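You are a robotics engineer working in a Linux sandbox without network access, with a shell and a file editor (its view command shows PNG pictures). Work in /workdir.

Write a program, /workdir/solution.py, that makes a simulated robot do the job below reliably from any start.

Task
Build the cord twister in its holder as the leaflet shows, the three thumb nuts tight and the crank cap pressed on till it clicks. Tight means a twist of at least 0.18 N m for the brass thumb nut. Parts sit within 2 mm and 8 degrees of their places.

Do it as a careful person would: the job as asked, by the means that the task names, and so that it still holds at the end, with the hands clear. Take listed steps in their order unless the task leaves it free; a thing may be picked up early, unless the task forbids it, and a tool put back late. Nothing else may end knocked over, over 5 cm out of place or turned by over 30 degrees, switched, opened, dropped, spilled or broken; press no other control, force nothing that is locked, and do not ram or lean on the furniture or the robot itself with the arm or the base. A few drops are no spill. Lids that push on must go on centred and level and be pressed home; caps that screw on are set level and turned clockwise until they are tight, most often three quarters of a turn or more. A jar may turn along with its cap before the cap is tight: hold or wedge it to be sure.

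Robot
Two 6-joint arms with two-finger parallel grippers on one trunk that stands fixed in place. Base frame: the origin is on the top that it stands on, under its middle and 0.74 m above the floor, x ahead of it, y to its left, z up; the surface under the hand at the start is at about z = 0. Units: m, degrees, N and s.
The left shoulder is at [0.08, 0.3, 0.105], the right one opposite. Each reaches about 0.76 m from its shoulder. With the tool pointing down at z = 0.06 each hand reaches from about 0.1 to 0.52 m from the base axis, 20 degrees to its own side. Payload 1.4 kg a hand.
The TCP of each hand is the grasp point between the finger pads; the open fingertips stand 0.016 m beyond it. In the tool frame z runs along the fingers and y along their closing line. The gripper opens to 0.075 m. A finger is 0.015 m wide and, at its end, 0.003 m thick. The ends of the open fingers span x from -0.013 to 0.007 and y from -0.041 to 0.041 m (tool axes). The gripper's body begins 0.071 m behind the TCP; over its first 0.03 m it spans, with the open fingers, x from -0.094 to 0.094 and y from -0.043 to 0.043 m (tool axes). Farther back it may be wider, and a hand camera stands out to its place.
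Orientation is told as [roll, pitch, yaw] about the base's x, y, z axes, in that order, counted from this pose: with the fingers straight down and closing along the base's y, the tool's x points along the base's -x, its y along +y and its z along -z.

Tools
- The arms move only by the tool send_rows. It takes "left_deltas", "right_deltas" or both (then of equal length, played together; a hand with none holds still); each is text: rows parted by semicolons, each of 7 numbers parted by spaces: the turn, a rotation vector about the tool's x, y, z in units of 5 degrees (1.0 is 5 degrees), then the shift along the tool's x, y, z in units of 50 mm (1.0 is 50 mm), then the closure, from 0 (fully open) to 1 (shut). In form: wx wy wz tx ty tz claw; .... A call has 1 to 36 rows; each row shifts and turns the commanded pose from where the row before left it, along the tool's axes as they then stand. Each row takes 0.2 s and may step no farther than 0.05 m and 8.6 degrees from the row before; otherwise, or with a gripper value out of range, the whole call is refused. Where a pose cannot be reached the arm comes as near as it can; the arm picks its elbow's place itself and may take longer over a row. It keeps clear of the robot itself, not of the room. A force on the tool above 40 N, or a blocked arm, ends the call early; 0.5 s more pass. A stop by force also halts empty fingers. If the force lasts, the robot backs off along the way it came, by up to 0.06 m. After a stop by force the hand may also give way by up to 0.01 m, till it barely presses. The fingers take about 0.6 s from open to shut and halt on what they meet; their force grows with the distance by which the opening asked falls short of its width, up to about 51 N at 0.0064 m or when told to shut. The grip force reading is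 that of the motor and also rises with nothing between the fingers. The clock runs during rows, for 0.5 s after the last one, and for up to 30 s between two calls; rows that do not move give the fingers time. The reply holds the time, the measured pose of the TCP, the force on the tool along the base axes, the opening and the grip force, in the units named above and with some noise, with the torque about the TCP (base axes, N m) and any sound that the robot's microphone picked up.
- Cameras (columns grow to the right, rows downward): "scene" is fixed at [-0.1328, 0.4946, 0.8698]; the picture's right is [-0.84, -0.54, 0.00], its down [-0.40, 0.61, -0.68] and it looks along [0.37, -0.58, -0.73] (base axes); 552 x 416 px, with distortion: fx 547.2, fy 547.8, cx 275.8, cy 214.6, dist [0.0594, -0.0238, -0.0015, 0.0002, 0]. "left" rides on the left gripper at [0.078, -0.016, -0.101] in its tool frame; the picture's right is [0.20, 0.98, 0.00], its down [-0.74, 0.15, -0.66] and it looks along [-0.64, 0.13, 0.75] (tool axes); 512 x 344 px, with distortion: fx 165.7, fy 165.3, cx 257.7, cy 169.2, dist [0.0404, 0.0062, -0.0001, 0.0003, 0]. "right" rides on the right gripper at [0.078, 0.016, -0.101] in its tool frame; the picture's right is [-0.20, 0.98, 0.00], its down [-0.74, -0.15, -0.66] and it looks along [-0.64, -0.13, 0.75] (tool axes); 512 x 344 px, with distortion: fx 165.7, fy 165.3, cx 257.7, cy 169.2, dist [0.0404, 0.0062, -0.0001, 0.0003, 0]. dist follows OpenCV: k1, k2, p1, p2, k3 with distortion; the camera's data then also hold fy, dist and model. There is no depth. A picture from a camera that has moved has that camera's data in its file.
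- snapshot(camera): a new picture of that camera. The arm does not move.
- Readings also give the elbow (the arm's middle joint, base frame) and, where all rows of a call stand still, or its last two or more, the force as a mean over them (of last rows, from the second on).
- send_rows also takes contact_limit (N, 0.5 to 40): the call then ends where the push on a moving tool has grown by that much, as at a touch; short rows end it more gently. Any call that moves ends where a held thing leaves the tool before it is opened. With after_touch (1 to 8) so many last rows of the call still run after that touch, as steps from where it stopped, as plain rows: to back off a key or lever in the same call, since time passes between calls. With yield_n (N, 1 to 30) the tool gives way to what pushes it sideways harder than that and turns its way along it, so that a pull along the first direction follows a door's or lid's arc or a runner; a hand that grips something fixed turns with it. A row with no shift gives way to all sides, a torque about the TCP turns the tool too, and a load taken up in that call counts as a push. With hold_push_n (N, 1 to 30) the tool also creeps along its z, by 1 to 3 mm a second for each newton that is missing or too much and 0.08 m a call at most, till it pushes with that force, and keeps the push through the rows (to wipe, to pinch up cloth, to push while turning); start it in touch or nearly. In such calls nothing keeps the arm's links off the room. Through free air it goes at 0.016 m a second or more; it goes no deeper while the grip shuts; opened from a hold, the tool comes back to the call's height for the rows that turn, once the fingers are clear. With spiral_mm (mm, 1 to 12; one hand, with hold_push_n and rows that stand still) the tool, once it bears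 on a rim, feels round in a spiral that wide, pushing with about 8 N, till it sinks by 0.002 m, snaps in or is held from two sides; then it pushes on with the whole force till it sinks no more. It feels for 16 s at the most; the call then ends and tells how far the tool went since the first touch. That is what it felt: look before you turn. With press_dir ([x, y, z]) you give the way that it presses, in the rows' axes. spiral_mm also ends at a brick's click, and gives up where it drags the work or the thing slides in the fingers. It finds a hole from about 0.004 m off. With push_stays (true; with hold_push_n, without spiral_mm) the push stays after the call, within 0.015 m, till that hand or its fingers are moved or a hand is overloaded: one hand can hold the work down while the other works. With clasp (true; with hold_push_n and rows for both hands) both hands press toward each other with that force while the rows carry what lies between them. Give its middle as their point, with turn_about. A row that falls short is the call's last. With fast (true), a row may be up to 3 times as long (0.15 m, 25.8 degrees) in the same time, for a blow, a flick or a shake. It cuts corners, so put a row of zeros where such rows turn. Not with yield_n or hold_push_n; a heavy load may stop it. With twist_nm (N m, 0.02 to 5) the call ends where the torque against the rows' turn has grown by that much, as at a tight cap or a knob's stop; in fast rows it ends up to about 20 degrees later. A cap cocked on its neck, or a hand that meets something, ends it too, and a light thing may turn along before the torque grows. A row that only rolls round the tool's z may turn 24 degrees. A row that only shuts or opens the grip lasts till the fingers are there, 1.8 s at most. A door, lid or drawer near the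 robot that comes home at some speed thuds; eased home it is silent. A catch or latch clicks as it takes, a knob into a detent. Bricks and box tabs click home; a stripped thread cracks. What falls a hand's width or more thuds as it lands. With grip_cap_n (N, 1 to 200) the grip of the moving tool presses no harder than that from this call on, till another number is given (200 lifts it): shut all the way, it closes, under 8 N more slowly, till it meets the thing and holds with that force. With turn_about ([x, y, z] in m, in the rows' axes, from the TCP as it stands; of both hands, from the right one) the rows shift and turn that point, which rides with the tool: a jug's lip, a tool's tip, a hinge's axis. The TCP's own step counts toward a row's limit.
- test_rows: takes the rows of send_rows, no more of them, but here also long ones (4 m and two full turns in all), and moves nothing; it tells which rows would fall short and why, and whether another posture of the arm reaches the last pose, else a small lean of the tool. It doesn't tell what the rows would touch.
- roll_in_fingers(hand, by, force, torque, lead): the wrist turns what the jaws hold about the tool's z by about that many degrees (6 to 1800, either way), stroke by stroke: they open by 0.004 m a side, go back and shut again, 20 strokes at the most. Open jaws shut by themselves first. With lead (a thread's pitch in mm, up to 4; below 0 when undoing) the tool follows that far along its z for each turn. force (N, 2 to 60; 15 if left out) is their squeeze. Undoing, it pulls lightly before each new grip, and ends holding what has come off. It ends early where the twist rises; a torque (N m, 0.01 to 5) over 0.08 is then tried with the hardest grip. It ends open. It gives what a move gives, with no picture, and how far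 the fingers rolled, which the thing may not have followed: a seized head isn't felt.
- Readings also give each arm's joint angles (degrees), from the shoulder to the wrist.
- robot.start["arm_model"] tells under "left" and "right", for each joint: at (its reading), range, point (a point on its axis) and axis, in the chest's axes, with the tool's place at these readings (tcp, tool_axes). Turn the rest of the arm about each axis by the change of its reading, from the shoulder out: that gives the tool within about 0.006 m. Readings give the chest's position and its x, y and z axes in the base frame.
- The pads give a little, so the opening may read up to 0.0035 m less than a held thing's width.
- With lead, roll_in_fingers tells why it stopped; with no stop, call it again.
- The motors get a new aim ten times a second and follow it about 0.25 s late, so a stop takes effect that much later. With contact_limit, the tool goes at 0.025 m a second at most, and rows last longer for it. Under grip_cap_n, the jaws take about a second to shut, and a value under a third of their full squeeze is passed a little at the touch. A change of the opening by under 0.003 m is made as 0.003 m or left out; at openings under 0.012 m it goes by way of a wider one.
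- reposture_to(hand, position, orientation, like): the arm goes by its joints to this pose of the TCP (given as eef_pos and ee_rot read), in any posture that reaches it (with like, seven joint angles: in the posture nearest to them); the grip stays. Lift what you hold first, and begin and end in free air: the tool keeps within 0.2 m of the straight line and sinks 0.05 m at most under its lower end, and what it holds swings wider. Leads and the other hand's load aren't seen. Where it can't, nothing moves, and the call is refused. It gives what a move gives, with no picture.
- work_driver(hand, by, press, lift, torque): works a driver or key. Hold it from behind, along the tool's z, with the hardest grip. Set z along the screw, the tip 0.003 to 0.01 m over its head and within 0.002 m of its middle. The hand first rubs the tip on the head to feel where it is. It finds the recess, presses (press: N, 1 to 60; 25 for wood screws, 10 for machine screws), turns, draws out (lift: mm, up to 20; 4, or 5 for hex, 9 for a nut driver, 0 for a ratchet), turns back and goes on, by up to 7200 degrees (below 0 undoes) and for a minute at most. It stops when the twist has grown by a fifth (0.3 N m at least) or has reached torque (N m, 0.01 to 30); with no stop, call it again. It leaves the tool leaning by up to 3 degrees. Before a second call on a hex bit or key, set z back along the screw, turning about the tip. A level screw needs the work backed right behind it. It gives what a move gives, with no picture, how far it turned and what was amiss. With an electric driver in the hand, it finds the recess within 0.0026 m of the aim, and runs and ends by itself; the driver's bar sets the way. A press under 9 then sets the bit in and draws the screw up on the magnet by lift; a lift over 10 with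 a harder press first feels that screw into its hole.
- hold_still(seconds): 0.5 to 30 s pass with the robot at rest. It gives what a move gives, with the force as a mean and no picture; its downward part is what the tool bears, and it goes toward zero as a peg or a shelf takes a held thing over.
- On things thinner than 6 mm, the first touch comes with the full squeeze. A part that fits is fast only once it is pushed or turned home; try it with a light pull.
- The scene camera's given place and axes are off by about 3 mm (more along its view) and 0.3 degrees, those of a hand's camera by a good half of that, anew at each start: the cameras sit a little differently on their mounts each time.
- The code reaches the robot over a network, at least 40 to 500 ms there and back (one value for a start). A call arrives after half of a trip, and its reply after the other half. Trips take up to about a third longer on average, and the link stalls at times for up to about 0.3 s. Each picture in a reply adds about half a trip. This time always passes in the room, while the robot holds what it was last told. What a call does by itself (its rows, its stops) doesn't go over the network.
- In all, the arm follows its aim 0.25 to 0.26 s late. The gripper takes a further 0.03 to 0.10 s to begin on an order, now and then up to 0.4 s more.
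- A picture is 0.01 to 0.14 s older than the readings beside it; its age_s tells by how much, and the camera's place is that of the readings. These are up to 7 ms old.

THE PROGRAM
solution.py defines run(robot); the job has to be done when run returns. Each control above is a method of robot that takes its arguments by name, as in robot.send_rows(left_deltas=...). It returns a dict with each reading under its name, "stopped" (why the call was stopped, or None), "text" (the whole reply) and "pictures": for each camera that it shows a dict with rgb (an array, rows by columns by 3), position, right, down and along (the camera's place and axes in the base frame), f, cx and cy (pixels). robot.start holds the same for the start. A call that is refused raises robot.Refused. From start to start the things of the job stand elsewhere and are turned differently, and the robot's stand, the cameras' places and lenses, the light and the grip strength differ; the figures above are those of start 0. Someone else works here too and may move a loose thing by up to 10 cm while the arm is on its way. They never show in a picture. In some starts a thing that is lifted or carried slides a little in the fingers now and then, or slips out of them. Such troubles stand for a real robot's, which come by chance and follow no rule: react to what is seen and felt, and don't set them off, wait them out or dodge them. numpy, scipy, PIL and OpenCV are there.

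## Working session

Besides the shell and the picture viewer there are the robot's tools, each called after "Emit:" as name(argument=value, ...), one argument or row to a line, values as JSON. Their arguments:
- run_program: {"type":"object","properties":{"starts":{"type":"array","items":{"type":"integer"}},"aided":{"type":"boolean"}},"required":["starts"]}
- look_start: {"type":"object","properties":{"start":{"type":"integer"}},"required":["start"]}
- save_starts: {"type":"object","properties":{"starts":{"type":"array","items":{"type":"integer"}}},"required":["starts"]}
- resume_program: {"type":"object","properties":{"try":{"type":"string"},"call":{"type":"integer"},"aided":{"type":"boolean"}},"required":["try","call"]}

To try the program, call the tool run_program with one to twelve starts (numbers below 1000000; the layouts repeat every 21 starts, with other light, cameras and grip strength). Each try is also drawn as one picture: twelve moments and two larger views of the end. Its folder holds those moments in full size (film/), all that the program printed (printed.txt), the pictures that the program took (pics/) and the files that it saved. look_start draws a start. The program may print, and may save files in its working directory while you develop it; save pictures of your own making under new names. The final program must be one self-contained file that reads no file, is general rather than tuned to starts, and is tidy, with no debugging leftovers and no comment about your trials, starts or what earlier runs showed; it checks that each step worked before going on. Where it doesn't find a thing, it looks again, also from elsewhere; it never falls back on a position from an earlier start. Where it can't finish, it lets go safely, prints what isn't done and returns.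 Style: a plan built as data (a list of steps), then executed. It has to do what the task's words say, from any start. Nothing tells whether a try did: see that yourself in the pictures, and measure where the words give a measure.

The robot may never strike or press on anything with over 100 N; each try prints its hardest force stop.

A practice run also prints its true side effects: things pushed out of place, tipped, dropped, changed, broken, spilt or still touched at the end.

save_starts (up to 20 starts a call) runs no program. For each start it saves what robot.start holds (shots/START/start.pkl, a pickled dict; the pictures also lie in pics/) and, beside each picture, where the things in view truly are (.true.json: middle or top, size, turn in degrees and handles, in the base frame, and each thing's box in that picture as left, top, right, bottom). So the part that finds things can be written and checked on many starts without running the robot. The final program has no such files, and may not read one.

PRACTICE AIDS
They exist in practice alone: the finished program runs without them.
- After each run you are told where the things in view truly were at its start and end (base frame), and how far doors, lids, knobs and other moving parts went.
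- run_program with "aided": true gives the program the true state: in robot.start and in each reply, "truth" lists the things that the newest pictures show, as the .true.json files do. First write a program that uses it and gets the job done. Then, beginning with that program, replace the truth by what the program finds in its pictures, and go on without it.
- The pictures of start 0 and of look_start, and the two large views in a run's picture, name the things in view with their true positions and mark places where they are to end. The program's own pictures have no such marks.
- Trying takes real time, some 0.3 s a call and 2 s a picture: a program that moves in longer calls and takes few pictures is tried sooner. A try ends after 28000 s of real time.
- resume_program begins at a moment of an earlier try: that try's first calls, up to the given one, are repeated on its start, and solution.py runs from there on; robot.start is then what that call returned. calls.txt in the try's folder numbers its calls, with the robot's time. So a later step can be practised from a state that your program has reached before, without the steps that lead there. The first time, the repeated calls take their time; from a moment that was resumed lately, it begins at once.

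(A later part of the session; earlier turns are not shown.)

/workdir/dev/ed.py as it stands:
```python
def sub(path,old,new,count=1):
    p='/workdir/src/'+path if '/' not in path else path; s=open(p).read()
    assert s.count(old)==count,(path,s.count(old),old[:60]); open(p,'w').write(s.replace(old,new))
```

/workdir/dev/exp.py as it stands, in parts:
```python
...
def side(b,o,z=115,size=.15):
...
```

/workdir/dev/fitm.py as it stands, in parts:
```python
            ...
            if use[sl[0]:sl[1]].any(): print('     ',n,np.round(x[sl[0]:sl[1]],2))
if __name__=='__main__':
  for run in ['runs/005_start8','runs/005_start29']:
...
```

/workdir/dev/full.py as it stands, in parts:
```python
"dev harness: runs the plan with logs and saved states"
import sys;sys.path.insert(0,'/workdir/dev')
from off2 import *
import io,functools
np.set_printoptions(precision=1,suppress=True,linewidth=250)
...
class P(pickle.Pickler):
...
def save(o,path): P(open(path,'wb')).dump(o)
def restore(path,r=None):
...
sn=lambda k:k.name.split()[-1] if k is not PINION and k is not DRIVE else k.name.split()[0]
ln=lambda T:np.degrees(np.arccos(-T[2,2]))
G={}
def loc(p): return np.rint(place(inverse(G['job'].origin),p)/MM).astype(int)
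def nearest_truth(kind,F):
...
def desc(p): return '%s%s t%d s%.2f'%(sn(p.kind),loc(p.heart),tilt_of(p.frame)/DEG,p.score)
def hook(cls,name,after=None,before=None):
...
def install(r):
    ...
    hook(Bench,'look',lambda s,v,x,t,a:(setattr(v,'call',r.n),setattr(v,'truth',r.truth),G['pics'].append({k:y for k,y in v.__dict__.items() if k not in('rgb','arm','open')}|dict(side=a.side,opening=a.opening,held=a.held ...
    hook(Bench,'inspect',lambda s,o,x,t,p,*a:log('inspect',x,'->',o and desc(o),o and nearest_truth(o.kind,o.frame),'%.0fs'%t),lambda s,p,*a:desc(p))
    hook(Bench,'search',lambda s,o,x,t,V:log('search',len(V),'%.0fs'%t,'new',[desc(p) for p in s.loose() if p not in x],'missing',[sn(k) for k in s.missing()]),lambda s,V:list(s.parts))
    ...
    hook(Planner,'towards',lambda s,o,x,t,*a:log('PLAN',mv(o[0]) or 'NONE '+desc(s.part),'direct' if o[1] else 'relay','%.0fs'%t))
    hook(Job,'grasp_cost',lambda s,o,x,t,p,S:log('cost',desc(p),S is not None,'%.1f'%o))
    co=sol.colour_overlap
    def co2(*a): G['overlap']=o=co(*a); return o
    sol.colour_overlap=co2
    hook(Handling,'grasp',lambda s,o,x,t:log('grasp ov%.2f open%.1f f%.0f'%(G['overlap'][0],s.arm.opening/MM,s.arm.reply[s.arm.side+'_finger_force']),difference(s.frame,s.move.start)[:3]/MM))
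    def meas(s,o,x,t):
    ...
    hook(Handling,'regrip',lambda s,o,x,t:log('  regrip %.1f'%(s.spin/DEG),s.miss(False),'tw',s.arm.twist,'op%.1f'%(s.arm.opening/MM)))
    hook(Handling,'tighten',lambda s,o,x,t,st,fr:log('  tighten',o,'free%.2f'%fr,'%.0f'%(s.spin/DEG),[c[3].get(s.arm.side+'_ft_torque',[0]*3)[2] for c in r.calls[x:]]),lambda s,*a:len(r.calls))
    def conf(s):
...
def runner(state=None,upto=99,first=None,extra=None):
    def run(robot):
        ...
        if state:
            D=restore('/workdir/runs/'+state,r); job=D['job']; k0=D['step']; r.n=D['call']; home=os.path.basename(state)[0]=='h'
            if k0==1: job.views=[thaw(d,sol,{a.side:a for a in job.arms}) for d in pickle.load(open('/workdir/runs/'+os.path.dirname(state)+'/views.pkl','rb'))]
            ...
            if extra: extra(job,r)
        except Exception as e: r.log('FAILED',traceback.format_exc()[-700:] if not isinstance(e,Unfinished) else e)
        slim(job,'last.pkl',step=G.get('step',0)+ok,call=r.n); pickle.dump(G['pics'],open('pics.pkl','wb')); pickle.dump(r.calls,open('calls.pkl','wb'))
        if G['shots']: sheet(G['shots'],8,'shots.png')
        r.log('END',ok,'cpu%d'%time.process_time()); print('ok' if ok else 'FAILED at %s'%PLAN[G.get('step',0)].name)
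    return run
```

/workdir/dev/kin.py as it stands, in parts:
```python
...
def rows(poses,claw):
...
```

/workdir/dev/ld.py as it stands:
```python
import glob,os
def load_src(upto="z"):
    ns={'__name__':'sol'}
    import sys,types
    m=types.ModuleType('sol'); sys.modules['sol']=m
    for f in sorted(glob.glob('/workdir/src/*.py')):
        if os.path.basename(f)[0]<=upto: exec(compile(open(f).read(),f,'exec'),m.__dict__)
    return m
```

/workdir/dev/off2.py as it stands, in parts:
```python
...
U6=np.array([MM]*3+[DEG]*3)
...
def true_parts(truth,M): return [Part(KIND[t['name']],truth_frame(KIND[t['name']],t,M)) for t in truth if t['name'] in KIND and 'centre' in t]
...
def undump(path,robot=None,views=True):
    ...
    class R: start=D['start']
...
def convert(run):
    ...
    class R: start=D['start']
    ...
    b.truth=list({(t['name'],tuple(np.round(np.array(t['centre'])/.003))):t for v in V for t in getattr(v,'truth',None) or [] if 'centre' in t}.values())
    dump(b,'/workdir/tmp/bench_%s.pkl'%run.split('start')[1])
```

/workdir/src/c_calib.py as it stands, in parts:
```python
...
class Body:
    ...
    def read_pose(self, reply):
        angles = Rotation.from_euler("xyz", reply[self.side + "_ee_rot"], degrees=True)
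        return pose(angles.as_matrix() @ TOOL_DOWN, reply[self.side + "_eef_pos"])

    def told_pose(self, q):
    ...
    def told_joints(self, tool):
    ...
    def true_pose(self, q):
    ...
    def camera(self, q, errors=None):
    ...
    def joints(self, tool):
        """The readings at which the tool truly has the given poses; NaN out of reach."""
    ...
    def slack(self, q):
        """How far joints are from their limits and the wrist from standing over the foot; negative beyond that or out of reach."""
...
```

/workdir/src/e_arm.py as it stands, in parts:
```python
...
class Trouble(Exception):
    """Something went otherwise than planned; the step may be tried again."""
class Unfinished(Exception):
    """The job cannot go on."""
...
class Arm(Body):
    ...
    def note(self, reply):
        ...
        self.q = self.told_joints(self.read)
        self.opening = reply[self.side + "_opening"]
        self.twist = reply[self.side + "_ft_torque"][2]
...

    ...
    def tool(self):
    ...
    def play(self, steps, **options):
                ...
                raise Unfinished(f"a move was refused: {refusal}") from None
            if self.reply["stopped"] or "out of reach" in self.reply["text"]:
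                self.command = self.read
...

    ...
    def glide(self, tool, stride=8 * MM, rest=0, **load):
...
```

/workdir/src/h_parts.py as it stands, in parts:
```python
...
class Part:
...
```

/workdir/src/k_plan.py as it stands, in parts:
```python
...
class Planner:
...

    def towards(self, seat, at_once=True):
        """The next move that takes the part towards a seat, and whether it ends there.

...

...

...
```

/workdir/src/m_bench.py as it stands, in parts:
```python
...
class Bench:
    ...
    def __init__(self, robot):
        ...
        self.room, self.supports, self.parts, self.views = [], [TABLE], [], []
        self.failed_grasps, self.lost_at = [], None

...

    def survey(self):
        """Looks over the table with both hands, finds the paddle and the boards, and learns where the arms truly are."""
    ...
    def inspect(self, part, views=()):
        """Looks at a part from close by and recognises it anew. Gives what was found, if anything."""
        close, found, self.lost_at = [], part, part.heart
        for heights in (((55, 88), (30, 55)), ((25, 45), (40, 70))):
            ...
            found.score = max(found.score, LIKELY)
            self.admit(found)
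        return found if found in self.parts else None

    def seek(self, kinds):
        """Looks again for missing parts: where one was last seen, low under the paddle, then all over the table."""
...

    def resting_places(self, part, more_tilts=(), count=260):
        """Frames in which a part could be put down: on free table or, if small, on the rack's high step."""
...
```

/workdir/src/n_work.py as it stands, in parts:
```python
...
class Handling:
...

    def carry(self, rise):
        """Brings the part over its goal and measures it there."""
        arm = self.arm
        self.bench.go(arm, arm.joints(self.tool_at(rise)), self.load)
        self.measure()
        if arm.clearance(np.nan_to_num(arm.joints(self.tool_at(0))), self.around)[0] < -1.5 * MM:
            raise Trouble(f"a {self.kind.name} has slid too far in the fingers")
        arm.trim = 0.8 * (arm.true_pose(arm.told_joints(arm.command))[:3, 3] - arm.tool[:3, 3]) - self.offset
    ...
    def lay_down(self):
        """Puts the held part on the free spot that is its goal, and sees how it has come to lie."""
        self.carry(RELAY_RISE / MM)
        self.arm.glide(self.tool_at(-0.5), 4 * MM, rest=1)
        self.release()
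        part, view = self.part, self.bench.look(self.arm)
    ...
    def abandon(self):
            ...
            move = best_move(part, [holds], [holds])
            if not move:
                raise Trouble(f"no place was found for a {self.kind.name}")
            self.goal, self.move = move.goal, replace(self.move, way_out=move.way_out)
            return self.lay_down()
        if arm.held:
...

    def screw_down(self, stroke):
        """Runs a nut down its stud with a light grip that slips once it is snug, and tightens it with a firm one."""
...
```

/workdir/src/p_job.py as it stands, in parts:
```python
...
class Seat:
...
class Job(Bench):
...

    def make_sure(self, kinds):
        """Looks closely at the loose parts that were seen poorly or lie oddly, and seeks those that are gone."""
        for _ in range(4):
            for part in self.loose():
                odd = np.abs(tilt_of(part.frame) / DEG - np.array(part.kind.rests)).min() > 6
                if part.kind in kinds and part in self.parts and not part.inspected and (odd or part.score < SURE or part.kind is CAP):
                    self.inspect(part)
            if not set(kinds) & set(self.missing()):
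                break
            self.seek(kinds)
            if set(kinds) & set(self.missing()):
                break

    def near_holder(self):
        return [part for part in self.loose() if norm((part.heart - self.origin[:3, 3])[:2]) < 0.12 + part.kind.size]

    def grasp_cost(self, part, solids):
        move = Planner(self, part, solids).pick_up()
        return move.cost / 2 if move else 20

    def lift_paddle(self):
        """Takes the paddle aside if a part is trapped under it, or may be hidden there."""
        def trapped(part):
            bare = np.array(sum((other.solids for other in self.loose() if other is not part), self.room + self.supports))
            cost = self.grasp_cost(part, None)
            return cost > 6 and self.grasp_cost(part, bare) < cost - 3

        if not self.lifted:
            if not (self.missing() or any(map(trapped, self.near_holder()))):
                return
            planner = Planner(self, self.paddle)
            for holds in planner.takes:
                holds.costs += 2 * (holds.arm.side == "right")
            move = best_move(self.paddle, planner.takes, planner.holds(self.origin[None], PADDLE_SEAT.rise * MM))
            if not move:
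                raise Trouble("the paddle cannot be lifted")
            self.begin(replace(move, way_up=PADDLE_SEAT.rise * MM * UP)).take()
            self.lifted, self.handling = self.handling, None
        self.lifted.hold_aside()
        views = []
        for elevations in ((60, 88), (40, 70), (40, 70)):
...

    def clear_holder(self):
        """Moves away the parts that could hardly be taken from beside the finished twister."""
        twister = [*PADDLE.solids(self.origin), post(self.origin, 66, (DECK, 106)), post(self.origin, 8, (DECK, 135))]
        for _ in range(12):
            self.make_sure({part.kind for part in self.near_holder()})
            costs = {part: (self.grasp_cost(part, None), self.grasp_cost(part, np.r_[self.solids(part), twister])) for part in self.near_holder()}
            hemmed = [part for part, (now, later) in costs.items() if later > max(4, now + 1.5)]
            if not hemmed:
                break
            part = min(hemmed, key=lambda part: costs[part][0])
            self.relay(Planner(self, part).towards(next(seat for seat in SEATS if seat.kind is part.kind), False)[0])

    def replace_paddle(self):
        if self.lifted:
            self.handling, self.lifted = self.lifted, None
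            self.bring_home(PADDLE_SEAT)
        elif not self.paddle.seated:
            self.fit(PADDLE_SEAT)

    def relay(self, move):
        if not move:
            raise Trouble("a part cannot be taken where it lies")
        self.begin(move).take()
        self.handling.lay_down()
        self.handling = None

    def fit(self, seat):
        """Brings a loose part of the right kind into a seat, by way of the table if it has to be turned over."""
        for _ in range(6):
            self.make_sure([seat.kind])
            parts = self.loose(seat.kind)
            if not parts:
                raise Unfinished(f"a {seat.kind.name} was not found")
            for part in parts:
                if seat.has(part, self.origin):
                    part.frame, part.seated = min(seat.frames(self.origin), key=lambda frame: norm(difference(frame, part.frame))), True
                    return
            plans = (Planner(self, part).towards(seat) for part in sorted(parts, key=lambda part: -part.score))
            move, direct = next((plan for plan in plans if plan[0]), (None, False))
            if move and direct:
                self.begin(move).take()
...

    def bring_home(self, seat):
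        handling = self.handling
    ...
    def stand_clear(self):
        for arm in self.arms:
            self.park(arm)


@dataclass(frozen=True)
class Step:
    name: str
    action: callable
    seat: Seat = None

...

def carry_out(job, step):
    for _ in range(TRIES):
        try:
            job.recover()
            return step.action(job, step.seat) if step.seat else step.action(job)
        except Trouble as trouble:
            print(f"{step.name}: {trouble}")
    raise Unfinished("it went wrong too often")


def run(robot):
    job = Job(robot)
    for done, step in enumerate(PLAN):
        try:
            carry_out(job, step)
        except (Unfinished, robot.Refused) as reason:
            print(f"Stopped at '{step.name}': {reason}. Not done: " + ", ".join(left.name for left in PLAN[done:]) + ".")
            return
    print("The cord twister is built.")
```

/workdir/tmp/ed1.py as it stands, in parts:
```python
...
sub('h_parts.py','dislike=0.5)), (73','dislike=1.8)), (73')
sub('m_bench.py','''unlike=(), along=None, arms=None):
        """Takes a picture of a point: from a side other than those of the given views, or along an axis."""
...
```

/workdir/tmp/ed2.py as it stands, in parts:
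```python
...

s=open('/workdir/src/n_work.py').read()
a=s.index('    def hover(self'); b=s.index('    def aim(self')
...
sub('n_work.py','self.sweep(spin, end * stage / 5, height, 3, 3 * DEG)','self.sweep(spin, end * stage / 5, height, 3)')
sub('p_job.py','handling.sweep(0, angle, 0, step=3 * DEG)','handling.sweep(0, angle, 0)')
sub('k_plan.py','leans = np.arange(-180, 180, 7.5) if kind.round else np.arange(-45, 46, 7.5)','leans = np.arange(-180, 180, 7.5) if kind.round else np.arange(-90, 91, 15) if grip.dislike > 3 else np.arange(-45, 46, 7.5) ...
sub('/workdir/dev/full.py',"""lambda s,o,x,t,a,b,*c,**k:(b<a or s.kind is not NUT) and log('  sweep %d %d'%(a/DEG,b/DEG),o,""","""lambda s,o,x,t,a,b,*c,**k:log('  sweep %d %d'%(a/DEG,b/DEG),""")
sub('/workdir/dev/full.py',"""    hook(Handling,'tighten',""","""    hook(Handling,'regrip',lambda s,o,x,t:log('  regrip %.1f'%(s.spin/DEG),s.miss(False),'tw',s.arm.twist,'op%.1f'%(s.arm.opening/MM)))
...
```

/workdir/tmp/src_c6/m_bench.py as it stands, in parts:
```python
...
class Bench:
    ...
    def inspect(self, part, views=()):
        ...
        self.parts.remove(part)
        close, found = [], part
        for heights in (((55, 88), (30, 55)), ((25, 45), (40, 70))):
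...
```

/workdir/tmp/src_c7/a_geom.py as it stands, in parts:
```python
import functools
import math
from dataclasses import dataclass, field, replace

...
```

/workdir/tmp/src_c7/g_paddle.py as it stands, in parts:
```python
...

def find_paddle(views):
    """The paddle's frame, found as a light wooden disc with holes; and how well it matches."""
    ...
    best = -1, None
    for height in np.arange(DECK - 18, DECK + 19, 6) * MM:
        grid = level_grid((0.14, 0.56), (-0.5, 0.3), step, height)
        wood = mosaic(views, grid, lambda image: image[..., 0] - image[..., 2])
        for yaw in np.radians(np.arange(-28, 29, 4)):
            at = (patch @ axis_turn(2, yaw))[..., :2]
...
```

```bash
cd /workdir; export OMP_NUM_THREADS=1 OPENBLAS_NUM_THREADS=1; cat > tmp/ed3.py <<'E'
import sys;sys.path.insert(0,'/workdir/dev')
from ed import sub
def span(f,a,b,new):
    p='/workdir/src/'+f; s=open(p).read(); i=s.index(a); j=s.index(b,i) if b else len(s); open(p,'w').write(s[:i]+new+s[j:])
# paddle search
sub('g_paddle.py','def find_paddle(views):','def find_paddle(views, lowest=DECK - 18, askew=28):')
sub('g_paddle.py','np.arange(DECK - 18, DECK + 19, 6) * MM','np.arange(lowest, DECK + 19, 6) * MM')
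sub('g_paddle.py','level_grid((0.14, 0.56), (-0.5, 0.3), step, height)','level_grid((0.14, 0.56), (-0.5, 0.3), step, height) if askew < 90 else level_grid((0, 0.65), (-0.65, 0.5), step, height)')
sub('g_paddle.py','np.arange(-28, 29, 4)','np.arange(-askew, askew + 1, 4)')
# bench
sub('m_bench.py','self.failed_grasps, self.lost_at = [], None','self.failed_grasps, self.last_seen = [], []')
sub('m_bench.py','''    def survey(self):''','''    def look_around(self, target, distance, *elevations):
        """Takes pictures of a point from different sides, one for each range of elevations."""
        views = []
        for some in elevations:
            views += self.look_at(target, distance, some, views)
        return views

    def survey(self):''')
sub('m_bench.py','close, found, self.lost_at = [], part, part.heart','close, found = [], part')
sub('m_bench.py','''            self.admit(found)
        return''','''            self.admit(found)
        if part.kind in self.missing() and part.score >= LIKELY:
            self.last_seen.append(part.heart)
        return''')
span('m_bench.py','    def seek(self','    def resting_places','''    def seek_near(self):
        """Looks for parts around the places from which they have gone."""
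        for place_seen in self.last_seen[:]:
            self.last_seen.pop(0)
            if self.missing():
                self.search(self.look_around(place_seen * (1, 1, 0) + 0.09 * UP, 0.15, (65, 88), (45, 88), (45, 88), (35, 70)))

    def seek(self, kinds):
        """Looks for missing parts low under the paddle, then all over the table."""
        spots = place(self.origin, level_grid((-0.19, 0.2), (-0.29, 0.33), 0.15, 20 * MM)).reshape(-1, 3)
        middle = place(self.origin, 18 * MM * UP)
        stations = [(middle, 0.13, *[(12, 30)] * 4)] + [(spot, 0.17, *[(35, 85)] * 3) for spot in sorted(spots, key=lambda spot: norm(spot - middle))]
        for station in stations:
            if set(kinds) & set(self.missing()):
                self.search(self.look_around(*station))

''')
# planner
sub('k_plan.py','''    def towards(self, seat, at_once=True):''','''    def grasp_cost(self):
        move = self.pick_up()
        return move.cost / 2 if move else 20

    def shove(self):
        """A push with closed fingers that gives the part more room: the arm, the tool's four poses, and the part's shift."""
        part, solids, draw = self.part, self.solids, self.bench.random.uniform
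        offsets, cloud, best = place(part.frame, self.kind.points) - part.heart, Cloud(self.kind.points), (np.inf, None)
        for way in heading(draw(0, 1) + np.arange(12) * 30 * DEG):
            room = cloud.clearance(shifted(part.frame, (np.arange(0, 51, 5)[:, None] * way + 3 * UP) * MM), solids)
            shift = 5 * MM * (np.cumprod(room > min(room[0], MM) - 1.5 * MM).sum() - 1) * way
            rotations = tool_rotation(draw(-math.pi, math.pi, 1500), draw(-0.9, 0.9, 1500), draw(-0.7, 0.7, 1500))
            tips = pose(rotations, part.heart + max(offsets[:, 2].min() + 6 * MM, -4 * MM) * UP - 16 * MM * rotations[..., 2])
            start = shifted(tips, ((offsets @ way).min() - draw(4, 12, (1500, 1)) * MM) * way)
            end = shifted(tips, shift - (self.kind.lead.span + 4) * MM * way)
            tools = np.stack([shifted(start, APPROACH * UP), start, end, shifted(end, APPROACH * UP - 3 * MM * way)], 1)
            for arm in self.bench.free_arms if norm(shift) > 12 * MM else []:
                costs = awkwardness(arm, tools).max(1)
                some = np.argsort(costs)[:min(150, np.isfinite(costs).sum())]
                q = arm.joints(tools[some])
                way_down = np.linspace(q[:, 0], q[:, 1], 3), np.r_[solids, part.solids]
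                way_on = np.concatenate([np.linspace(q[:, 1], q[:, 2], 4), q[None, :, 3]]), solids
                costs = costs[some] + sum(tightness(arm.clearance(path, things, 0).reshape(path.shape[:2]).min(0)) for path, things in (way_down, way_on))
                if len(some) and costs.min() < best[0]:
                    cost = costs.min() + Planner(self.bench, Part(self.kind, shifted(part.frame, shift)), solids).grasp_cost() - 40 * norm(shift) + 2
                    best = min(best, (cost, (arm, tools[some[costs.argmin()]], shift)), key=lambda choice: choice[0])
        return best[1]

    def towards(self, seat, at_once=True):''')
# handling
sub('n_work.py','''        self.bench.go(arm, arm.joints(self.tool_at(rise)), self.load)
''','''        self.bench.go(arm, arm.joints(self.tool_at(rise)), self.load)
        if arm.opening < 2 * MM:
            raise Trouble(f"a {self.kind.name} has left the fingers")
''')
sub('n_work.py','''            if not move:
                raise Trouble(f"no place was found for a {self.kind.name}")
            self.goal, self.move = move.goal, replace(self.move, way_out=move.way_out)
''','''            self.goal = move.goal if move else self.move.start
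            self.move = replace(self.move, way_out=move.way_out if move else self.move.way_in)
''')
sub('n_work.py','''    def carry(self, rise):
        """Brings the part over its goal and measures it there."""''','''    def carry(self, rise, strict=True):
        """Brings the part over its goal and measures it there."""''')
sub('n_work.py','        if arm.clearance(np.nan_to_num(arm.joints(self.tool_at(0))), self.around)[0] < -1.5 * MM:','        if strict and arm.clearance(np.nan_to_num(arm.joints(self.tool_at(0))), self.around)[0] < -1.5 * MM:')
sub('n_work.py','''        self.carry(RELAY_RISE / MM)
        self.arm.glide(self.tool_at(-0.5), 4 * MM, rest=1)
''','''        self.carry(RELAY_RISE / MM, False)
        self.hover(6, look=False)
        room = self.arm.clearance(np.nan_to_num(self.arm.joints(self.tool_at(0))), self.around)[0]
        self.arm.glide(self.tool_at(max(-0.5, -room / MM)), 3 * MM, rest=1)
''')
# job
span('p_job.py','    def make_sure(self','    def clear_holder','''    def make_sure(self, kinds):
        """Looks closely at the loose parts that were seen poorly or lie oddly, and seeks those that are gone."""
        for searches in range(4):
            for part in self.loose():
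                odd = np.abs(tilt_of(part.frame) / DEG - np.array(part.kind.rests)).min() > 6
                if part.kind in kinds and part in self.parts and not part.inspected and (odd or part.score < SURE or part.kind is CAP):
                    self.inspect(part)
            lacking = [kind for kind in kinds if not self.loose(kind)]
            if self.last_seen:
                self.seek_near()
            elif lacking and searches < 3:
                self.seek(lacking)
            else:
                break

    def near_holder(self):
        return [part for part in self.loose() if norm((part.heart - self.origin[:3, 3])[:2]) < 0.12 + part.kind.size]

    def grasp_cost(self, part, *without, extra=()):
        """How hard a part is to take, if some others were gone or some more solids were there."""
        things = [other.solids for other in self.parts if other is not part and other not in without]
        return Planner(self, part, np.array(sum(things, [*self.room, *self.supports, *extra]))).grasp_cost()

    def locate_paddle(self):
        """Finds the paddle anew after it has been let go, and notes whether it sits in its holder."""
        paddle = self.paddle
        views = self.look_around(paddle.heart, 0.16, (60, 88), (35, 60), (35, 60))
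        guesses = paddle.frame, find_paddle(views, 9, 180)[0]
        fits = [fit_edges(PADDLE, guess, views, self.solids(paddle), (6, 4) + FINE, spread(6, 6)) for guess in guesses]
        paddle.frame = max(fits, key=lambda fit: fit[1])[0]
        step = np.abs(difference(paddle.frame, self.origin))
        if norm(step[:2]) < 3.5 * MM and step[2] < 2 * MM and norm(step[3:5]) < 1.5 * DEG and step[5] < 4 * DEG:
            self.origin = paddle.frame = flat_pose(*paddle.frame[:2, 3], yaw_of(paddle.frame))
            paddle.seated = True

    def take_paddle(self):
        """Lifts the paddle by its handle, unless a hand holds it already."""
        if self.lifted and self.lifted.arm.opening < 2 * MM:
            self.lifted.abandon()
            self.lifted = None
        if not self.lifted:
            if not self.paddle.seated:
                self.locate_paddle()
            self.paddle.confirmed, planner = True, Planner(self, self.paddle)
            move = best_move(self.paddle, planner.takes, planner.holds(self.origin[None], PADDLE_SEAT.rise * MM))
            if not move:
                raise Trouble("the paddle cannot be lifted")
            self.begin(replace(move, way_up=PADDLE_SEAT.rise * MM * UP)).take()
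            self.lifted, self.handling = self.handling, None

    def lift_paddle(self):
        """Takes the paddle aside if a part is trapped under it, or may be hidden there."""
        trapped = (self.grasp_cost(part) > max(6, 3 + self.grasp_cost(part, self.paddle)) for part in self.near_holder())
        if self.paddle.seated and not self.missing() and not any(trapped):
            return
        self.take_paddle()
        self.lifted.hold_aside()
        views = self.look_around(place(self.origin, 20 * MM * UP), 0.13, (60, 88), (40, 70), (40, 70))
        self.search(views)
        for part in self.near_holder():
            found = identify(part.kind.lead.colour, part.heart, views, self.solids(part))
            if found.score > SURE:
                self.parts.remove(part)
                self.admit(found)

''')
span('p_job.py','    def clear_holder','    def bring_home','''    def clear_holder(self):
        """Moves away the parts that could hardly be taken from beside the finished twister."""
        twister = [*PADDLE.solids(self.origin), post(self.origin, 66, (DECK, 106)), post(self.origin, 8, (DECK, 135))]
        for _ in range(14):
            self.make_sure({part.kind for part in self.near_holder()})
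            costs = {part: (self.grasp_cost(part), self.grasp_cost(part, extra=twister)) for part in self.near_holder()}
            hemmed = [part for part, (now, later) in costs.items() if later > max(4, now + 1.5) or (later > 12 and self.lifted)]
            if not hemmed:
                break
            self.move_away(min(hemmed, key=lambda part: costs[part][0]))

    def replace_paddle(self):
        if self.paddle.seated:
            return
        self.take_paddle()
        self.lifted.carry(PADDLE_SEAT.rise, False)
        try:
            self.lifted.slip_in(PADDLE_SEAT)
        except Stuck as trouble:
            print(trouble)
        self.lifted.release()
        self.lifted = None
        self.locate_paddle()
        if not self.paddle.seated:
            raise Trouble("the paddle does not sit in its holder")

    def relay(self, move):
        self.begin(move).take()
        self.handling.lay_down()
        self.handling = None

    def move_away(self, part):
        move = Planner(self, part).towards(next(seat for seat in SEATS if seat.kind is part.kind), False)[0]
        if move:
            self.relay(move)
        else:
            self.shove(part)

    def shove(self, part):
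        push = Planner(self, part).shove()
        if not push:
            raise Trouble(f"a {part.kind.name} cannot be reached where it lies")
        arm, (above, start, end, away), shift = push
        arm.set_jaws(0)
        self.go(arm, arm.joints(above))
        part.score, part.inspected, part.confirmed = LIKELY, False, False
        try:
            arm.settle(start, 1.5 * MM)
            arm.glide(end, 4 * MM)
            part.frame = shifted(part.frame, shift)
        finally:
            arm.glide(shifted(arm.tool, away[:3, 3] - end[:3, 3]))

    def make_room(self, part):
        """Takes away a neighbour that hems a part in, or else pushes the part itself."""
        for other in self.loose():
            near = other is not part and norm(other.heart - part.heart) < part.kind.size + other.kind.size + 50 * MM
            if near and self.grasp_cost(part, other) < min(8, self.grasp_cost(part) - 3) and self.grasp_cost(other) < 8:
                return self.move_away(other)
        self.shove(part)

    def fit(self, seat):
        """Brings a loose part of the right kind into a seat, by way of the table if it has to be turned over."""
        for _ in range(6):
            self.make_sure([seat.kind])
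            parts = sorted(self.loose(seat.kind), key=lambda part: -part.score)
            if not parts:
                raise Unfinished(f"a {seat.kind.name} was not found")
            for part in parts:
                if seat.has(part, self.origin):
                    part.frame, part.seated = min(seat.frames(self.origin), key=lambda frame: norm(difference(frame, part.frame))), True
                    return
            plans = (Planner(self, part).towards(seat) for part in parts)
            move, direct = next((plan for plan in plans if plan[0]), (None, False))
            if not move:
                self.make_room(parts[0])
            elif direct:
                self.begin(move).take()
                return self.bring_home(seat)
            else:
                self.relay(move)
        raise Trouble(f"no good hold was found for a {seat.kind.name}")

''')
span('p_job.py','def carry_out(job',None,'''def carry_out(job, step):
    for _ in range(TRIES):
        try:
            job.recover()
            return step.action(job, step.seat) if step.seat else step.action(job)
        except (Trouble, ValueError) as trouble:
            print(f"{step.name}: {trouble}")
    raise Unfinished("it went wrong too often")


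def run(robot):
    job = Job(robot)
    for done, step in enumerate(PLAN):
        try:
            carry_out(job, step)
        except Unfinished as reason:
            job.give_up()
            print(f"Stopped at '{step.name}': {reason}. Not done: " + ", ".join(left.name for left in PLAN[done:-1]) + ".")
            return
    print("The cord twister is built.")
''')
sub('p_job.py','''            self.park(arm)
''','''            self.park(arm)

    def give_up(self):
        """Puts down what the hands hold and takes them away, as far as that can be done."""
        for action in (self.recover, self.recover, *[self.replace_paddle] * bool(self.lifted), self.stand_clear):
            with contextlib.suppress(Trouble, Unfinished, ValueError):
                action()
''')
sub('a_geom.py','import functools\n','import contextlib\nimport functools\n')
sub('a_geom.py','dataclass, field, replace','dataclass, replace')
sub('/workdir/dev/full.py',"""    hook(Job,'grasp_cost',lambda s,o,x,t,p,S:log('cost',desc(p),S is not None,'%.1f'%o))
""","""    hook(Job,'grasp_cost',lambda s,o,x,t,p,*a,**k:o>4 and log('cost',desc(p),len(a),bool(k),'%.1f'%o))
    hook(Planner,'shove',lambda s,o,x,t:log('SHOVE',desc(s.part),o and (o[0].side,o[2]/MM),'%.0fs'%t))
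    hook(Job,'locate_paddle',lambda s,o,x,t:log('PADDLE',s.paddle.seated,difference(s.paddle.frame,x)/U6,[(t['centre'],t['yaw'],t['tilt']) for t in r.truth or [] if t['name']=='twister paddle'],'%.0fs'%t),lambda s:s.origin)
    hook(Handling,'hold_aside',lambda s,o,x,t:log('aside',s.arm.side,loc(s.part.heart),nearest_truth(s.kind,s.frame)))
""")
sub('/workdir/dev/full.py',"lambda s,o,x,t,p,*a:log('inspect'","lambda s,o,x,t,p,*a,**k:log('inspect'")
sub('/workdir/dev/full.py',"job=D['job'];","job=D['job']; job.__dict__.setdefault('last_seen',[]);")
sub('/workdir/dev/full.py',"""        except Exception as e: r.log(""","""        except Exception as e: r.log(""")
E
python tmp/ed3.py; cat >> dev/ed.py <<'E'
def span(f,a,b,new):
    p='/workdir/src/'+f if '/' not in f else f; s=open(p).read(); i=s.index(a); j=s.index(b,i) if b else len(s); open(p,'w').write(s[:i]+new+s[j:])
E
cat > tmp/t65.py <<'E'
import sys;sys.path.insert(0,'dev')
from full import *
def show(b,p,seat):
    t=time.process_time(); P=Planner(b,p); m,d=P.towards(seat); print(desc(p),'%.1f %s %s g%s t%d'%(m.cost,d,m.arm.side,m.grip.width,tilt_of(m.goal)/DEG) if m else 'NONE','%.0fs'%(time.process_time()-t),flush=True)
    if not m:
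        t=time.process_time(); s=P.shove(); print('   shove',s and (s[0].side,s[2]/MM,ln(s[1][1]).round()),s and Planner(b,Part(p.kind,shifted(p.frame,s[2])),P.solids).grasp_cost(),'%.0fs'%(time.process_time()-t))
b=restore('runs/040_start35/last.pkl')['job']; G['job']=b; b.last_seen=[]
show(b,b.loose(CRANK)[0],CRANK_SEAT)
for n,kind,seat in ((11,NUT,NUT_STARTS[0]),(12,PINION,PINION_SEATS[0])):
    b=undump('tmp/bench_%s.pkl'%n,views=False); b.__class__=Job; G['job']=b; b.parts+=true_parts(b.truth,b.M)
    for p in b.loose(kind): show(b,p,seat)
E
python tmp/t65.py
```

```text
crank[-145  104    8] t89 s0.73 NONE 2s
   shove ('right', array([-13.6,  48.1,   0. ]), np.float64(1.0)) 6.061185046090678 4s
nut[-17  46  18] t0 s1.00 NONE 8s
   shove None None 6s
nut[-220  -33    8] t0 s1.00 -0.3 True right g26 t0 0s
nut[-190 -233    8] t0 s1.00 NONE 4s
   shove ('left', array([ 44.7, -22.4,   0. ]), np.float64(39.0)) 1.846843355309363 7s
pinion[ 55 241  18] t90 s1.00 NONE 2s
   shove ('left', array([ 3.6, 49.9,  0. ]), np.float64(8.0)) -0.27233498705043957 3s
pinion[-180  214   14] t90 s1.00 3.0 True left g13.5 t0 0s
pinion[ 62 140  18] t90 s1.00 3.7 False left g13.5 t73 3s
```

```bash
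cd /workdir; export OMP_NUM_THREADS=1 OPENBLAS_NUM_THREADS=1; cat > dev/fake.py <<'E'
"dry runs without physics or pictures: python dev/fake.py BENCH[,BENCH..] seed drop_prob [v]"
import sys;sys.path.insert(0,'/workdir/dev')
from full import *
import types
class Fake:
    class Refused(Exception): pass
    def __init__(s,b,seed,drop,verbose):
        s.start=b.start; s.rng=np.random.default_rng(seed); s.drop=drop; s.t=0; s.n=0; s.v=verbose; s.b=b; s.notes=[]
        s.true=[Part(PADDLE,b.origin.copy())]+true_parts(b.truth,b.M); s.fixed=b.room+b.supports; s.home=b.origin.copy()
        s.S={a.side:dict(a=a,cmd=a.told_pose(PARKED[a.side]),op=.075,held=None,cap=200,fuse=None) for a in b.arms}
    def log(s,*a):
        if s.v or a[0] in('TROUBLE','HIT','DROP','FAILED','SHOVE'): print('%4d %5.0f'%(s.n,s.t),*a,flush=True)
    def solids(s,*wo): return np.array(sum((p.solids for p in s.true if p not in wo and not any(p is x['held'] for x in s.S.values())),s.fixed))
    def near(s,kind,p,r):
        c=[t for t in s.true if t.kind is kind and norm(t.heart-p)<r]; return min(c,key=lambda t:norm(t.heart-p)) if c else None
    def fall(s,p):
        for k in range(300):
            if p.kind is PADDLE: R=axis_turn(2,s.rng.normal(0,.2))@p.frame[:3,:3]
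            else: R=axis_turn(2,s.rng.uniform(0,7))@(axis_turn(0,90*DEG*s.rng.choice((0,0,1,-1))) if p.kind is CRANK else axis_turn(1,s.rng.choice(p.kind.rests)*DEG))
            xy=p.heart*(1,1,0)+s.rng.normal(0,.025+k*.0003,3)*(1,1,0); F=pose(R,xy-R@p.kind.heart); S=s.solids(p)
            top=.2-min(first_hits(S,xy+.2*UP,(xy-.8*UP)[None]).min(),.2) if s.rng.random()<.9 else .01*(signed_distance(S,xy+.005*UP).min()<0)
            F[2,3]+=top-place(F,p.kind.points)[:,2].min(); P=place(F,p.kind.points)
            if signed_distance(S,P).min()>-.5*MM and signed_distance(S,P[P[:,2]<top+MM]).min(1).max()<1.5*MM and xy[0]>.03 and top<.105: p.frame=F; return
    def send_rows(s,fast=False,grip_cap_n=None,**kw):
        (key,text),=kw.items(); side=key[:-7]; X=s.S[side]; a=X['a']; rows=np.array([r.split() for r in text.split(';')],float); s.n+=1; s.t+=.7; stopped=None; extra=''
        assert len(rows)<=36 and np.isfinite(rows).all() and norm(rows[:,:3]).max()*5<(25.8 if fast else 8.6) and norm(rows[:,3:6]).max()<1.001 and 0<=rows[:,6].min()<=rows[:,6].max()<=1
        X['cap']=grip_cap_n or X['cap']; Q=[]
        for v in rows:
            s.t+=.2; c=X['cmd']@pose(turn(v[:3]*ROW_TURN),v[3:6]*ROW_SHIFT); q=a.told_joints(c)
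            if not a.slack(q)>-3*DEG: extra='out of reach'; s.log('TROUBLE','reach',q/DEG); break
            X['cmd']=c; tool=a.true_pose(q); want=(1-v[6])*.075
            if X['held']: X['held'].frame=tool@X['rel']
            if X['held'] and want>X['op']:
                p=X['held']; X['held']=None; X['fuse']=None
                for seat in SEATS+(PADDLE_SEAT,):
                    F=min(seat.frames(s.home),key=lambda F:norm(difference(F,p.frame)))
                    if seat.kind is p.kind and norm((F-realigned(p.kind,F,p.frame))[:3,3]*(1,1,.4))<6*MM: p.frame=shifted(F,-5.5*MM*UP*(X['cap']<60 and p.kind is NUT)); break
                else:
                    if tilt_of(p.frame)>.02 or p.frame[2,3]<.05: p.frame=at_rest(p.kind,p.frame,s.solids(p))
            if not X['held'] and want<X['op'] and want==0:
                line=place(tool,np.array([[x,y,z] for y in np.arange(-X['op']/2,X['op']/2,.0005) for x in(-.005,0,.005) for z in(0,.005,.010,.014)]))
                for p in s.true:
                    y=place(inverse(tool),line[signed_distance(p.solids,line).min(1)<0])[:,1]
                    if len(y): X.update(held=p,rel=inverse(tool)@p.frame,op=np.ptp(y)-.001,from_=p.heart,fuse=s.rng.uniform(.04,.25) if s.rng.random()<s.drop else None); break
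            if not X['held']: X['op']=want
            Q.append(q)
            if X['held'] and X['fuse'] and norm(X['held'].heart-X['from_'])>X['fuse']:
                p=X['held']; X.update(held=None,op=0,fuse=None); s.fall(p); s.log('DROP',desc(p)); stopped='stopped: the held thing left the tool'; break
        if X['held'] and X['held'].kind is CAP and X['held'].frame[2,3]<.123: extra+='\nheard: snap'
        if Q and len(rows)>1:
            S=s.solids(); room=a.clearance(np.array(Q),S,X['op'])
            if room.min()<-2.5*MM and not(X['held'] and len(rows)<20 and X['held'].heart[2]>.045):
                if X['op']==0 and not X['held']:
                    tip=place(tool,(0,0,.016)); p=min(s.true[1:],key=lambda p:norm(p.heart-tip)); way=unit((tool[:3,3]-a.true_pose(Q[0])[:3,3])*(1,1,0))
                    if norm((tool-a.true_pose(Q[0]))[:2,3])>.008 and norm(p.heart-tip)<.07: p.frame=at_rest(p.kind,shifted(p.frame,((tip-p.heart)@way+(p.kind.lead.span+4)*MM)*way),s.solids(p))
                else: s.log('HIT',side,'%.1f'%(room.min()/MM),len(rows),X['held'] and sn(X['held'].kind),loc(tool[:3,3]))
        c=X['cmd']; eu=Rotation.from_matrix(c[:3,:3]@TOOL_DOWN).as_euler('xyz',degrees=True)
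        return {'stopped':stopped,'text':extra,side+'_eef_pos':c[:3,3],side+'_ee_rot':eu,side+'_opening':X['op'],side+'_ft_torque':[0,0,.45 if X['cap']==46 else .06],side+'_finger_force':50}
W={}
def patch():
    def look(arm):
        W['r'].n+=1; v=View.__new__(View); v.arm=arm; v.q=arm.q; v.pose=arm.camera(arm.q); return v
    Arm.look=look
    def fe(kind,frame,views,solids,tol,doubt=None):
        t=W['r'].near(kind,place(frame,kind.heart),.012); return (t.frame.copy() if t else frame),.8*bool(t),spread(.4,.5)
    sol.fit_edges=fe; sol.register=lambda *a:None; sol.tooth_phase=lambda *a:(0.,1.)
    sol.colour_overlap=lambda kind,F,*a:np.array([.9*bool(W['r'].near(kind,place(F[0],kind.heart),.004))])
    sol.appraised=lambda kind,F,*a:Part(kind,*fe(kind,F,0,0,0)[:2]); sol.find_paddle=lambda *a:(W['r'].true[0].frame.copy(),1)
    def ident(colour,p,views,solids):
        c=[t for t in W['r'].true if t.kind.lead.colour==colour and norm(t.heart-p)<.025]
        if not c or not views: return Part([k for k in KINDS if k.lead.colour==colour][0],pose(position=p),0)
        t=min(c,key=lambda t:norm(t.heart-p)); return Part(t.kind,t.frame.copy(),.8)
    sol.identify=ident
    def search(b,views):
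        r=W['r']
        for t in r.true[1:]:
            if t.kind in b.missing() and sum(angle_between(t.heart-v.eye,v.pose[:3,2])<.9 and norm(t.heart-v.eye)<.4 and in_sight(r.solids(t),v.eye,t.heart[None],.002)[0] for v in views)>1: b.admit(Part(t.kind,t.frame.copy(),.8))
    Bench.search=search
    def mv(m): return m and '%s %s c%.1f g%s o%d to %s t%d'%(desc(m.part),m.arm.side,m.cost,m.grip.width,m.opening/MM,loc(m.goal[:3,3]),tilt_of(m.goal)/DEG)
    def pl(s,o,x,t,*a):
        W['r'].log('PLAN',mv(o[0]) or 'NONE '+desc(s.part),'direct' if o[1] else 'relay','%.0fs'%t); W['r'].notes.append(sn(s.kind)[:2]+('%.0f'%o[0].cost+'r'*(not o[1]) if o[0] else 'X'))
    hook(Planner,'towards',pl)
    hook(Planner,'shove',lambda s,o,x,t:W['r'].log('SHOVE',desc(s.part),o and (o[0].side,o[2]/MM),'%.0fs'%t))
    hook(Handling,'hold_aside',lambda s,o,x,t:W['r'].notes.append('LIFT'+s.arm.side[0]))
    hook(Handling,'screw_down',lambda s,o,x,t,a:W['r'].notes.append('%s%d'%(s.arm.side[0],a/DEG+.5)))
    sol.print=lambda *a:W['r'].log('TROUBLE',*a)
def dry(n,seed=0,drop=0,v=False):
    b=undump('/workdir/tmp/bench_%s.pkl'%n,views=False); b.__class__=Job; b.handling=b.lifted=None; b.pinion_phase=0; G['job']=b; r=W['r']=Fake(b,seed,drop,v); t0=time.process_time()
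    for a in b.arms: a.robot=r; a.read=a.command
    b.parts=[b.paddle]+[Part(t.kind,t.frame.copy(),.8) for t in r.true[1:]]; ok=True
    for step in PLAN[2:]:
        r.log('STEP',step.name)
        try: carry_out(b,step)
        except Exception as e: ok=False; r.log('FAILED',step.name,e if isinstance(e,Unfinished) else traceback.format_exc()[-900:]); save(dict(job=types.SimpleNamespace(),true=r.true),'/workdir/tmp/fake_last.pkl'); b.give_up(); break
    print('==',n,seed,ok,len(r.true)-1,'t%d cpu%d'%(r.t,time.process_time()-t0),*r.notes,flush=True); return b,r
if __name__=='__main__':
    patch()
    for n in sys.argv[1].split(','): dry(n,int(sys.argv[2]),float(sys.argv[3]),len(sys.argv)>4)
E
(timeout 550 python dev/fake.py 11,13 0 0 > tmp/o0.txt 2>&1 &) ; timeout 550 python dev/fake.py 12,14 0 0 > tmp/o1.txt 2>&1; sleep 5; cut -c1-220 tmp/o0.txt tmp/o1.txt | head -70
```

```text
  78   121 HIT right -9.2 5 None [-110  -12   95]
  84   133 TROUBLE paddle in its holder: the paddle does not sit in its holder
  90   146 TROUBLE paddle in its holder: the paddle cannot be lifted
  96   158 TROUBLE paddle in its holder: the paddle cannot be lifted
 102   171 TROUBLE paddle in its holder: the paddle cannot be lifted
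 108   186 TROUBLE paddle in its holder: the paddle cannot be lifted
 114   196 TROUBLE paddle in its holder: the paddle cannot be lifted
 120   209 TROUBLE paddle in its holder: the paddle cannot be lifted
 126   222 TROUBLE paddle in its holder: the paddle cannot be lifted
 126   222 FAILED paddle in its holder it went wrong too often
== 11 0 False 16 t227 cpu25 LIFTr sp-1r nu-0r pi0r
  83   144 HIT right -8.6 5 None [-110  -10   95]
  89   158 TROUBLE paddle in its holder: the paddle does not sit in its holder
  95   169 TROUBLE paddle in its holder: the paddle cannot be lifted
 101   184 TROUBLE paddle in its holder: the paddle cannot be lifted
 107   194 TROUBLE paddle in its holder: the paddle cannot be lifted
 113   205 TROUBLE paddle in its holder: the paddle cannot be lifted
 119   218 TROUBLE paddle in its holder: the paddle cannot be lifted
 125   231 TROUBLE paddle in its holder: the paddle cannot be lifted
 131   246 TROUBLE paddle in its holder: the paddle cannot be lifted
 131   246 FAILED paddle in its holder it went wrong too often
== 13 0 False 16 t249 cpu35 LIFTr sp2r sp3r nu5r
  44    66 HIT right -8.7 5 None [-111  -12   95]
  50    81 TROUBLE paddle in its holder: the paddle does not sit in its holder
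  56    92 TROUBLE paddle in its holder: the paddle cannot be lifted
  62   106 TROUBLE paddle in its holder: the paddle cannot be lifted
  68   119 TROUBLE paddle in its holder: the paddle cannot be lifted
  74   130 TROUBLE paddle in its holder: the paddle cannot be lifted
  80   141 TROUBLE paddle in its holder: the paddle cannot be lifted
  86   153 TROUBLE paddle in its holder: the paddle cannot be lifted
  92   171 TROUBLE paddle in its holder: the paddle cannot be lifted
  92   171 FAILED paddle in its holder it went wrong too often
== 12 0 False 16 t174 cpu13 LIFTr nu1r
  21    37 HIT left -4.9 15 bush [ 8 12 45]
  25    40 HIT left -4.5 5 None [ 3 11 80]
  26    40 TROUBLE bush 1: a brass bush was not seen in its seat
  56    93 HIT left -4.8 15 bush [ 8 12 45]
  60    97 HIT left -4.5 5 None [ 3 11 80]
  61    97 TROUBLE bush 1: a brass bush was not seen in its seat
  93   160 HIT right -4.5 11 bush [ 34 -14  56]
  97   163 HIT right -4.5 3 None [ 34 -14  77]
  98   163 TROUBLE bush 1: a brass bush was not seen in its seat
 213   452 SHOVE bush[ 8 13 19] t0 s0.80 None 6s
 213   452 TROUBLE bush 1: a brass bush cannot be reached where it lies
 213   452 SHOVE bush[ 8 13 19] t0 s0.80 None 5s
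 213   452 TROUBLE bush 1: a brass bush cannot be reached where it lies
 213   452 SHOVE bush[ 8 13 19] t0 s0.80 None 6s
 213   452 TROUBLE bush 1: a brass bush cannot be reached where it lies
 213   452 SHOVE bush[ 8 13 19] t0 s0.80 None 6s
 213   452 TROUBLE bush 1: a brass bush cannot be reached where it lies
 213   452 SHOVE bush[ 8 13 19] t0 s0.80 None 5s
 213   452 TROUBLE bush 1: a brass bush cannot be reached where it lies
 213   452 FAILED bush 1 it went wrong too often
== 14 0 False 16 t457 cpu124 bu3 bu3 bu1 buX buX buX buX buX buX buX buX buX buX
```

```bash
cd /workdir; export OMP_NUM_THREADS=1 OPENBLAS_NUM_THREADS=1; python - <<'E'
import sys;sys.path.insert(0,'/workdir/dev')
from ed import *
sub('/workdir/dev/fake.py',"    Arm.look=look\n","""    Arm.look=look; aim0=Arm.aim
    Arm.aim=lambda s,tool,push=(0,0,0),point=(0,0,0),twist=0:(aim0(s,tool,push,point),aim0(s,shifted(tool,np.clip(push,-1.2,0)*MM)))[1]
    ti=Handling.turn_in; me=Handling.mesh_in
    def mesh(s,seat): s.hover(20,12); s.lower(force=3)
    object.__setattr__(DRIVE_SEAT,'method',mesh)
""")
E
(timeout 550 python dev/fake.py 11,13 0 0 > tmp/o0.txt 2>&1 &) ; timeout 550 python dev/fake.py 12,14 0 0 > tmp/o1.txt 2>&1; sleep 15; cut -c1-220 tmp/o0.txt tmp/o1.txt | head -50
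```

```text
 436   603 SHOVE nut[-190 -233    8] t0 s0.80 ('left', array([ 26.8, -42.2,   0. ])) 5s
 475   673 TROUBLE thumb nut 1 tight: the fingers missed a thumb nut
== 11 0 True 16 t1072 cpu61 LIFTr sp-1r nu-0r pi0r bu1 bu3 bu1 pi-0r pi2 pi0 pi3 dr0 sp0 sp-0 sp-0 co1 nu-0 nuX nu0 nuX nu3 r120 r210 r210 cr2 ca0
 181   253 SHOVE pinion[ 55 241  18] t90 s0.80 ('left', array([ 9.3, 49.1,  0. ])) 3s
 458   637 TROUBLE thumb nut 1 tight: the fingers missed a thumb nut
== 12 0 True 16 t1059 cpu62 LIFTr nu1r bu1 bu1 bu3 piX pi3 piX pi4r piX pi0 piX pi-1r pi0 dr0 sp-0 sp3 sp-0 co-0 nu-0 nu5 nu-0 r150 r210 r210 cr-0r cr1 ca0
 407   571 TROUBLE thumb nut 1 tight: the fingers missed a thumb nut
== 14 0 True 16 t963 cpu28 bu3 bu1 bu1 pi-0r pi2 pi-0r pi0 pi4 dr0 sp-0 sp0 sp-0 co1 nu0 nu1 nu-0 r120 r210 r210 cr0 ca1
```

```bash
cd /workdir; export OMP_NUM_THREADS=1 OPENBLAS_NUM_THREADS=1; python - <<'E'
import sys;sys.path.insert(0,'/workdir/dev')
from ed import *
sub('/workdir/dev/fake.py',"                for p in s.true:\n                    y=","                for p in sorted(s.true,key=lambda p:-(signed_distance(p.solids,line).min(1)<0).sum()):\n                    y=")
sub('/workdir/dev/full.py',"r.log('END',ok,'cpu%d'%time.process_time())","r.log('END',ok,'cpu%d'%time.process_time(),'rss%d'%(resource.getrusage(0).ru_maxrss/1e3))")
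sub('/workdir/dev/full.py',"import io,functools","import io,functools,resource")
E
cat tmp/o0.txt | tail -3 | cut -c1-200; free -m; cat /sys/fs/cgroup/memory.max; cat tmp/t51.py; /usr/bin/time -v python tmp/t51.py 14 2>&1 | grep -E "Maximum|Elapsed|rror" ; /usr/bin/time -v python dev/fake.py 2 1 0.3 2>&1 | grep -v "^\s" | cut -c1-200; df -h /workdir | tail -1
```

```text
 475   673 TROUBLE thumb nut 1 tight: the fingers missed a thumb nut
== 11 0 True 16 t1072 cpu61 LIFTr sp-1r nu-0r pi0r bu1 bu3 bu1 pi-0r pi2 pi0 pi3 dr0 sp0 sp-0 sp-0 co1 nu-0 nuX nu0 nuX nu3 r120 r210 r210 cr2 ca0
 523   772 TROUBLE thumb nut 1 tight: the fingers missed a thumb nut
               total        used        free      shared  buff/cache   available
Mem:            3984         434        3469          13         305        3550
Swap:              0           0           0
import sys;sys.path.insert(0,'dev')
import ld;sol=ld.load_src();from sol import *
from rec import *
import glob
np.set_printoptions(precision=1,suppress=True,linewidth=200)
NAMES=('brass bush','pinion spindle','spacer','drive gear','gear cover','twister crank','brass thumb nut','crank cap'); KIND=dict(zip(NAMES,(BUSH,PINION,SPACER,DRIVE,COVER,CRANK,NUT,CAP)))
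for run in sorted(glob.glob('runs/008_*'))[int(sys.argv[1])::2]:
    D=pickle.load(open(run+'/data.pkl','rb')); t0=time.process_time()
    class R: start=D['start']
    b=Bench(R); A={a.side:a for a in b.arms}; V=[thaw(d,sol,A) for d in D['views']]
    for v in V: v.pose=v.arm.camera(v.q); v.arm_solids=np.zeros((0,16)); v.__dict__.pop('white',None)
    b.views=V[:24]; b.find_origin(); b.views=V
    for v in V[24:]: v.pose=v.arm.camera(v.q)
    b.anchor(Survey(b.arms,b.views),(2,1.5,1,.7,.6,.5,.4)); b.find_boards(); t1=time.process_time(); ins=[]
    b.inspect=lambda p,v=():ins.append(p); b.search(b.views)
    M=b.origin@inverse(flat_pose(.348,round((b.origin[1,3]+.005)/.05)*.05-.005,0)); T={(t['name'],tuple(np.round(np.array(t['centre'])/.003))):t for v in V for t in getattr(v,'truth',None) or [] if t['name'] in KIND and 'centre' in t}; E=[]; o=[]
    for t in T.values():
        k=KIND[t['name']]; c=(k.points.min(0)+k.points.max(0))/2; m=[(norm(place(p.frame,c)-place(M,t['centre'])),p) for p in b.parts if p.kind is k]; d,p=min(m,key=lambda x:x[0]) if m else (1,None)
        if d>.012: o.append('MISS '+k.name[-4:]); continue
        E.append(d/MM); tilt=tilt_of(p.frame)/DEG; e=abs(tilt-t['tilt']); e=min(e,abs(180-tilt-t['tilt'])) if k is SPACER else e
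        if e>6: o.append('%s %.2f t%d/%d'%(k.name[-4:],p.score,tilt,t['tilt']))
    print(run[9:],'%.0f+%.0fs'%(t1-t0,time.process_time()-t1),b.origin[:2,3]/MM,'%.1f'%(yaw_of(b.origin)/DEG),'err',np.percentile(E,(50,90,100)),o,'inspect',['%s %.2f'%(p.kind.name[-4:],p.score) for p in ins],'unsure',sum(p.score<SURE for p in b.parts),flush=True)
bash: line 245: /usr/bin/time: No such file or directory
/dev/vda        252G  3.2G   78G   4% /cat: /sys/fs/cgroup/memory.max: No such file or directory
```

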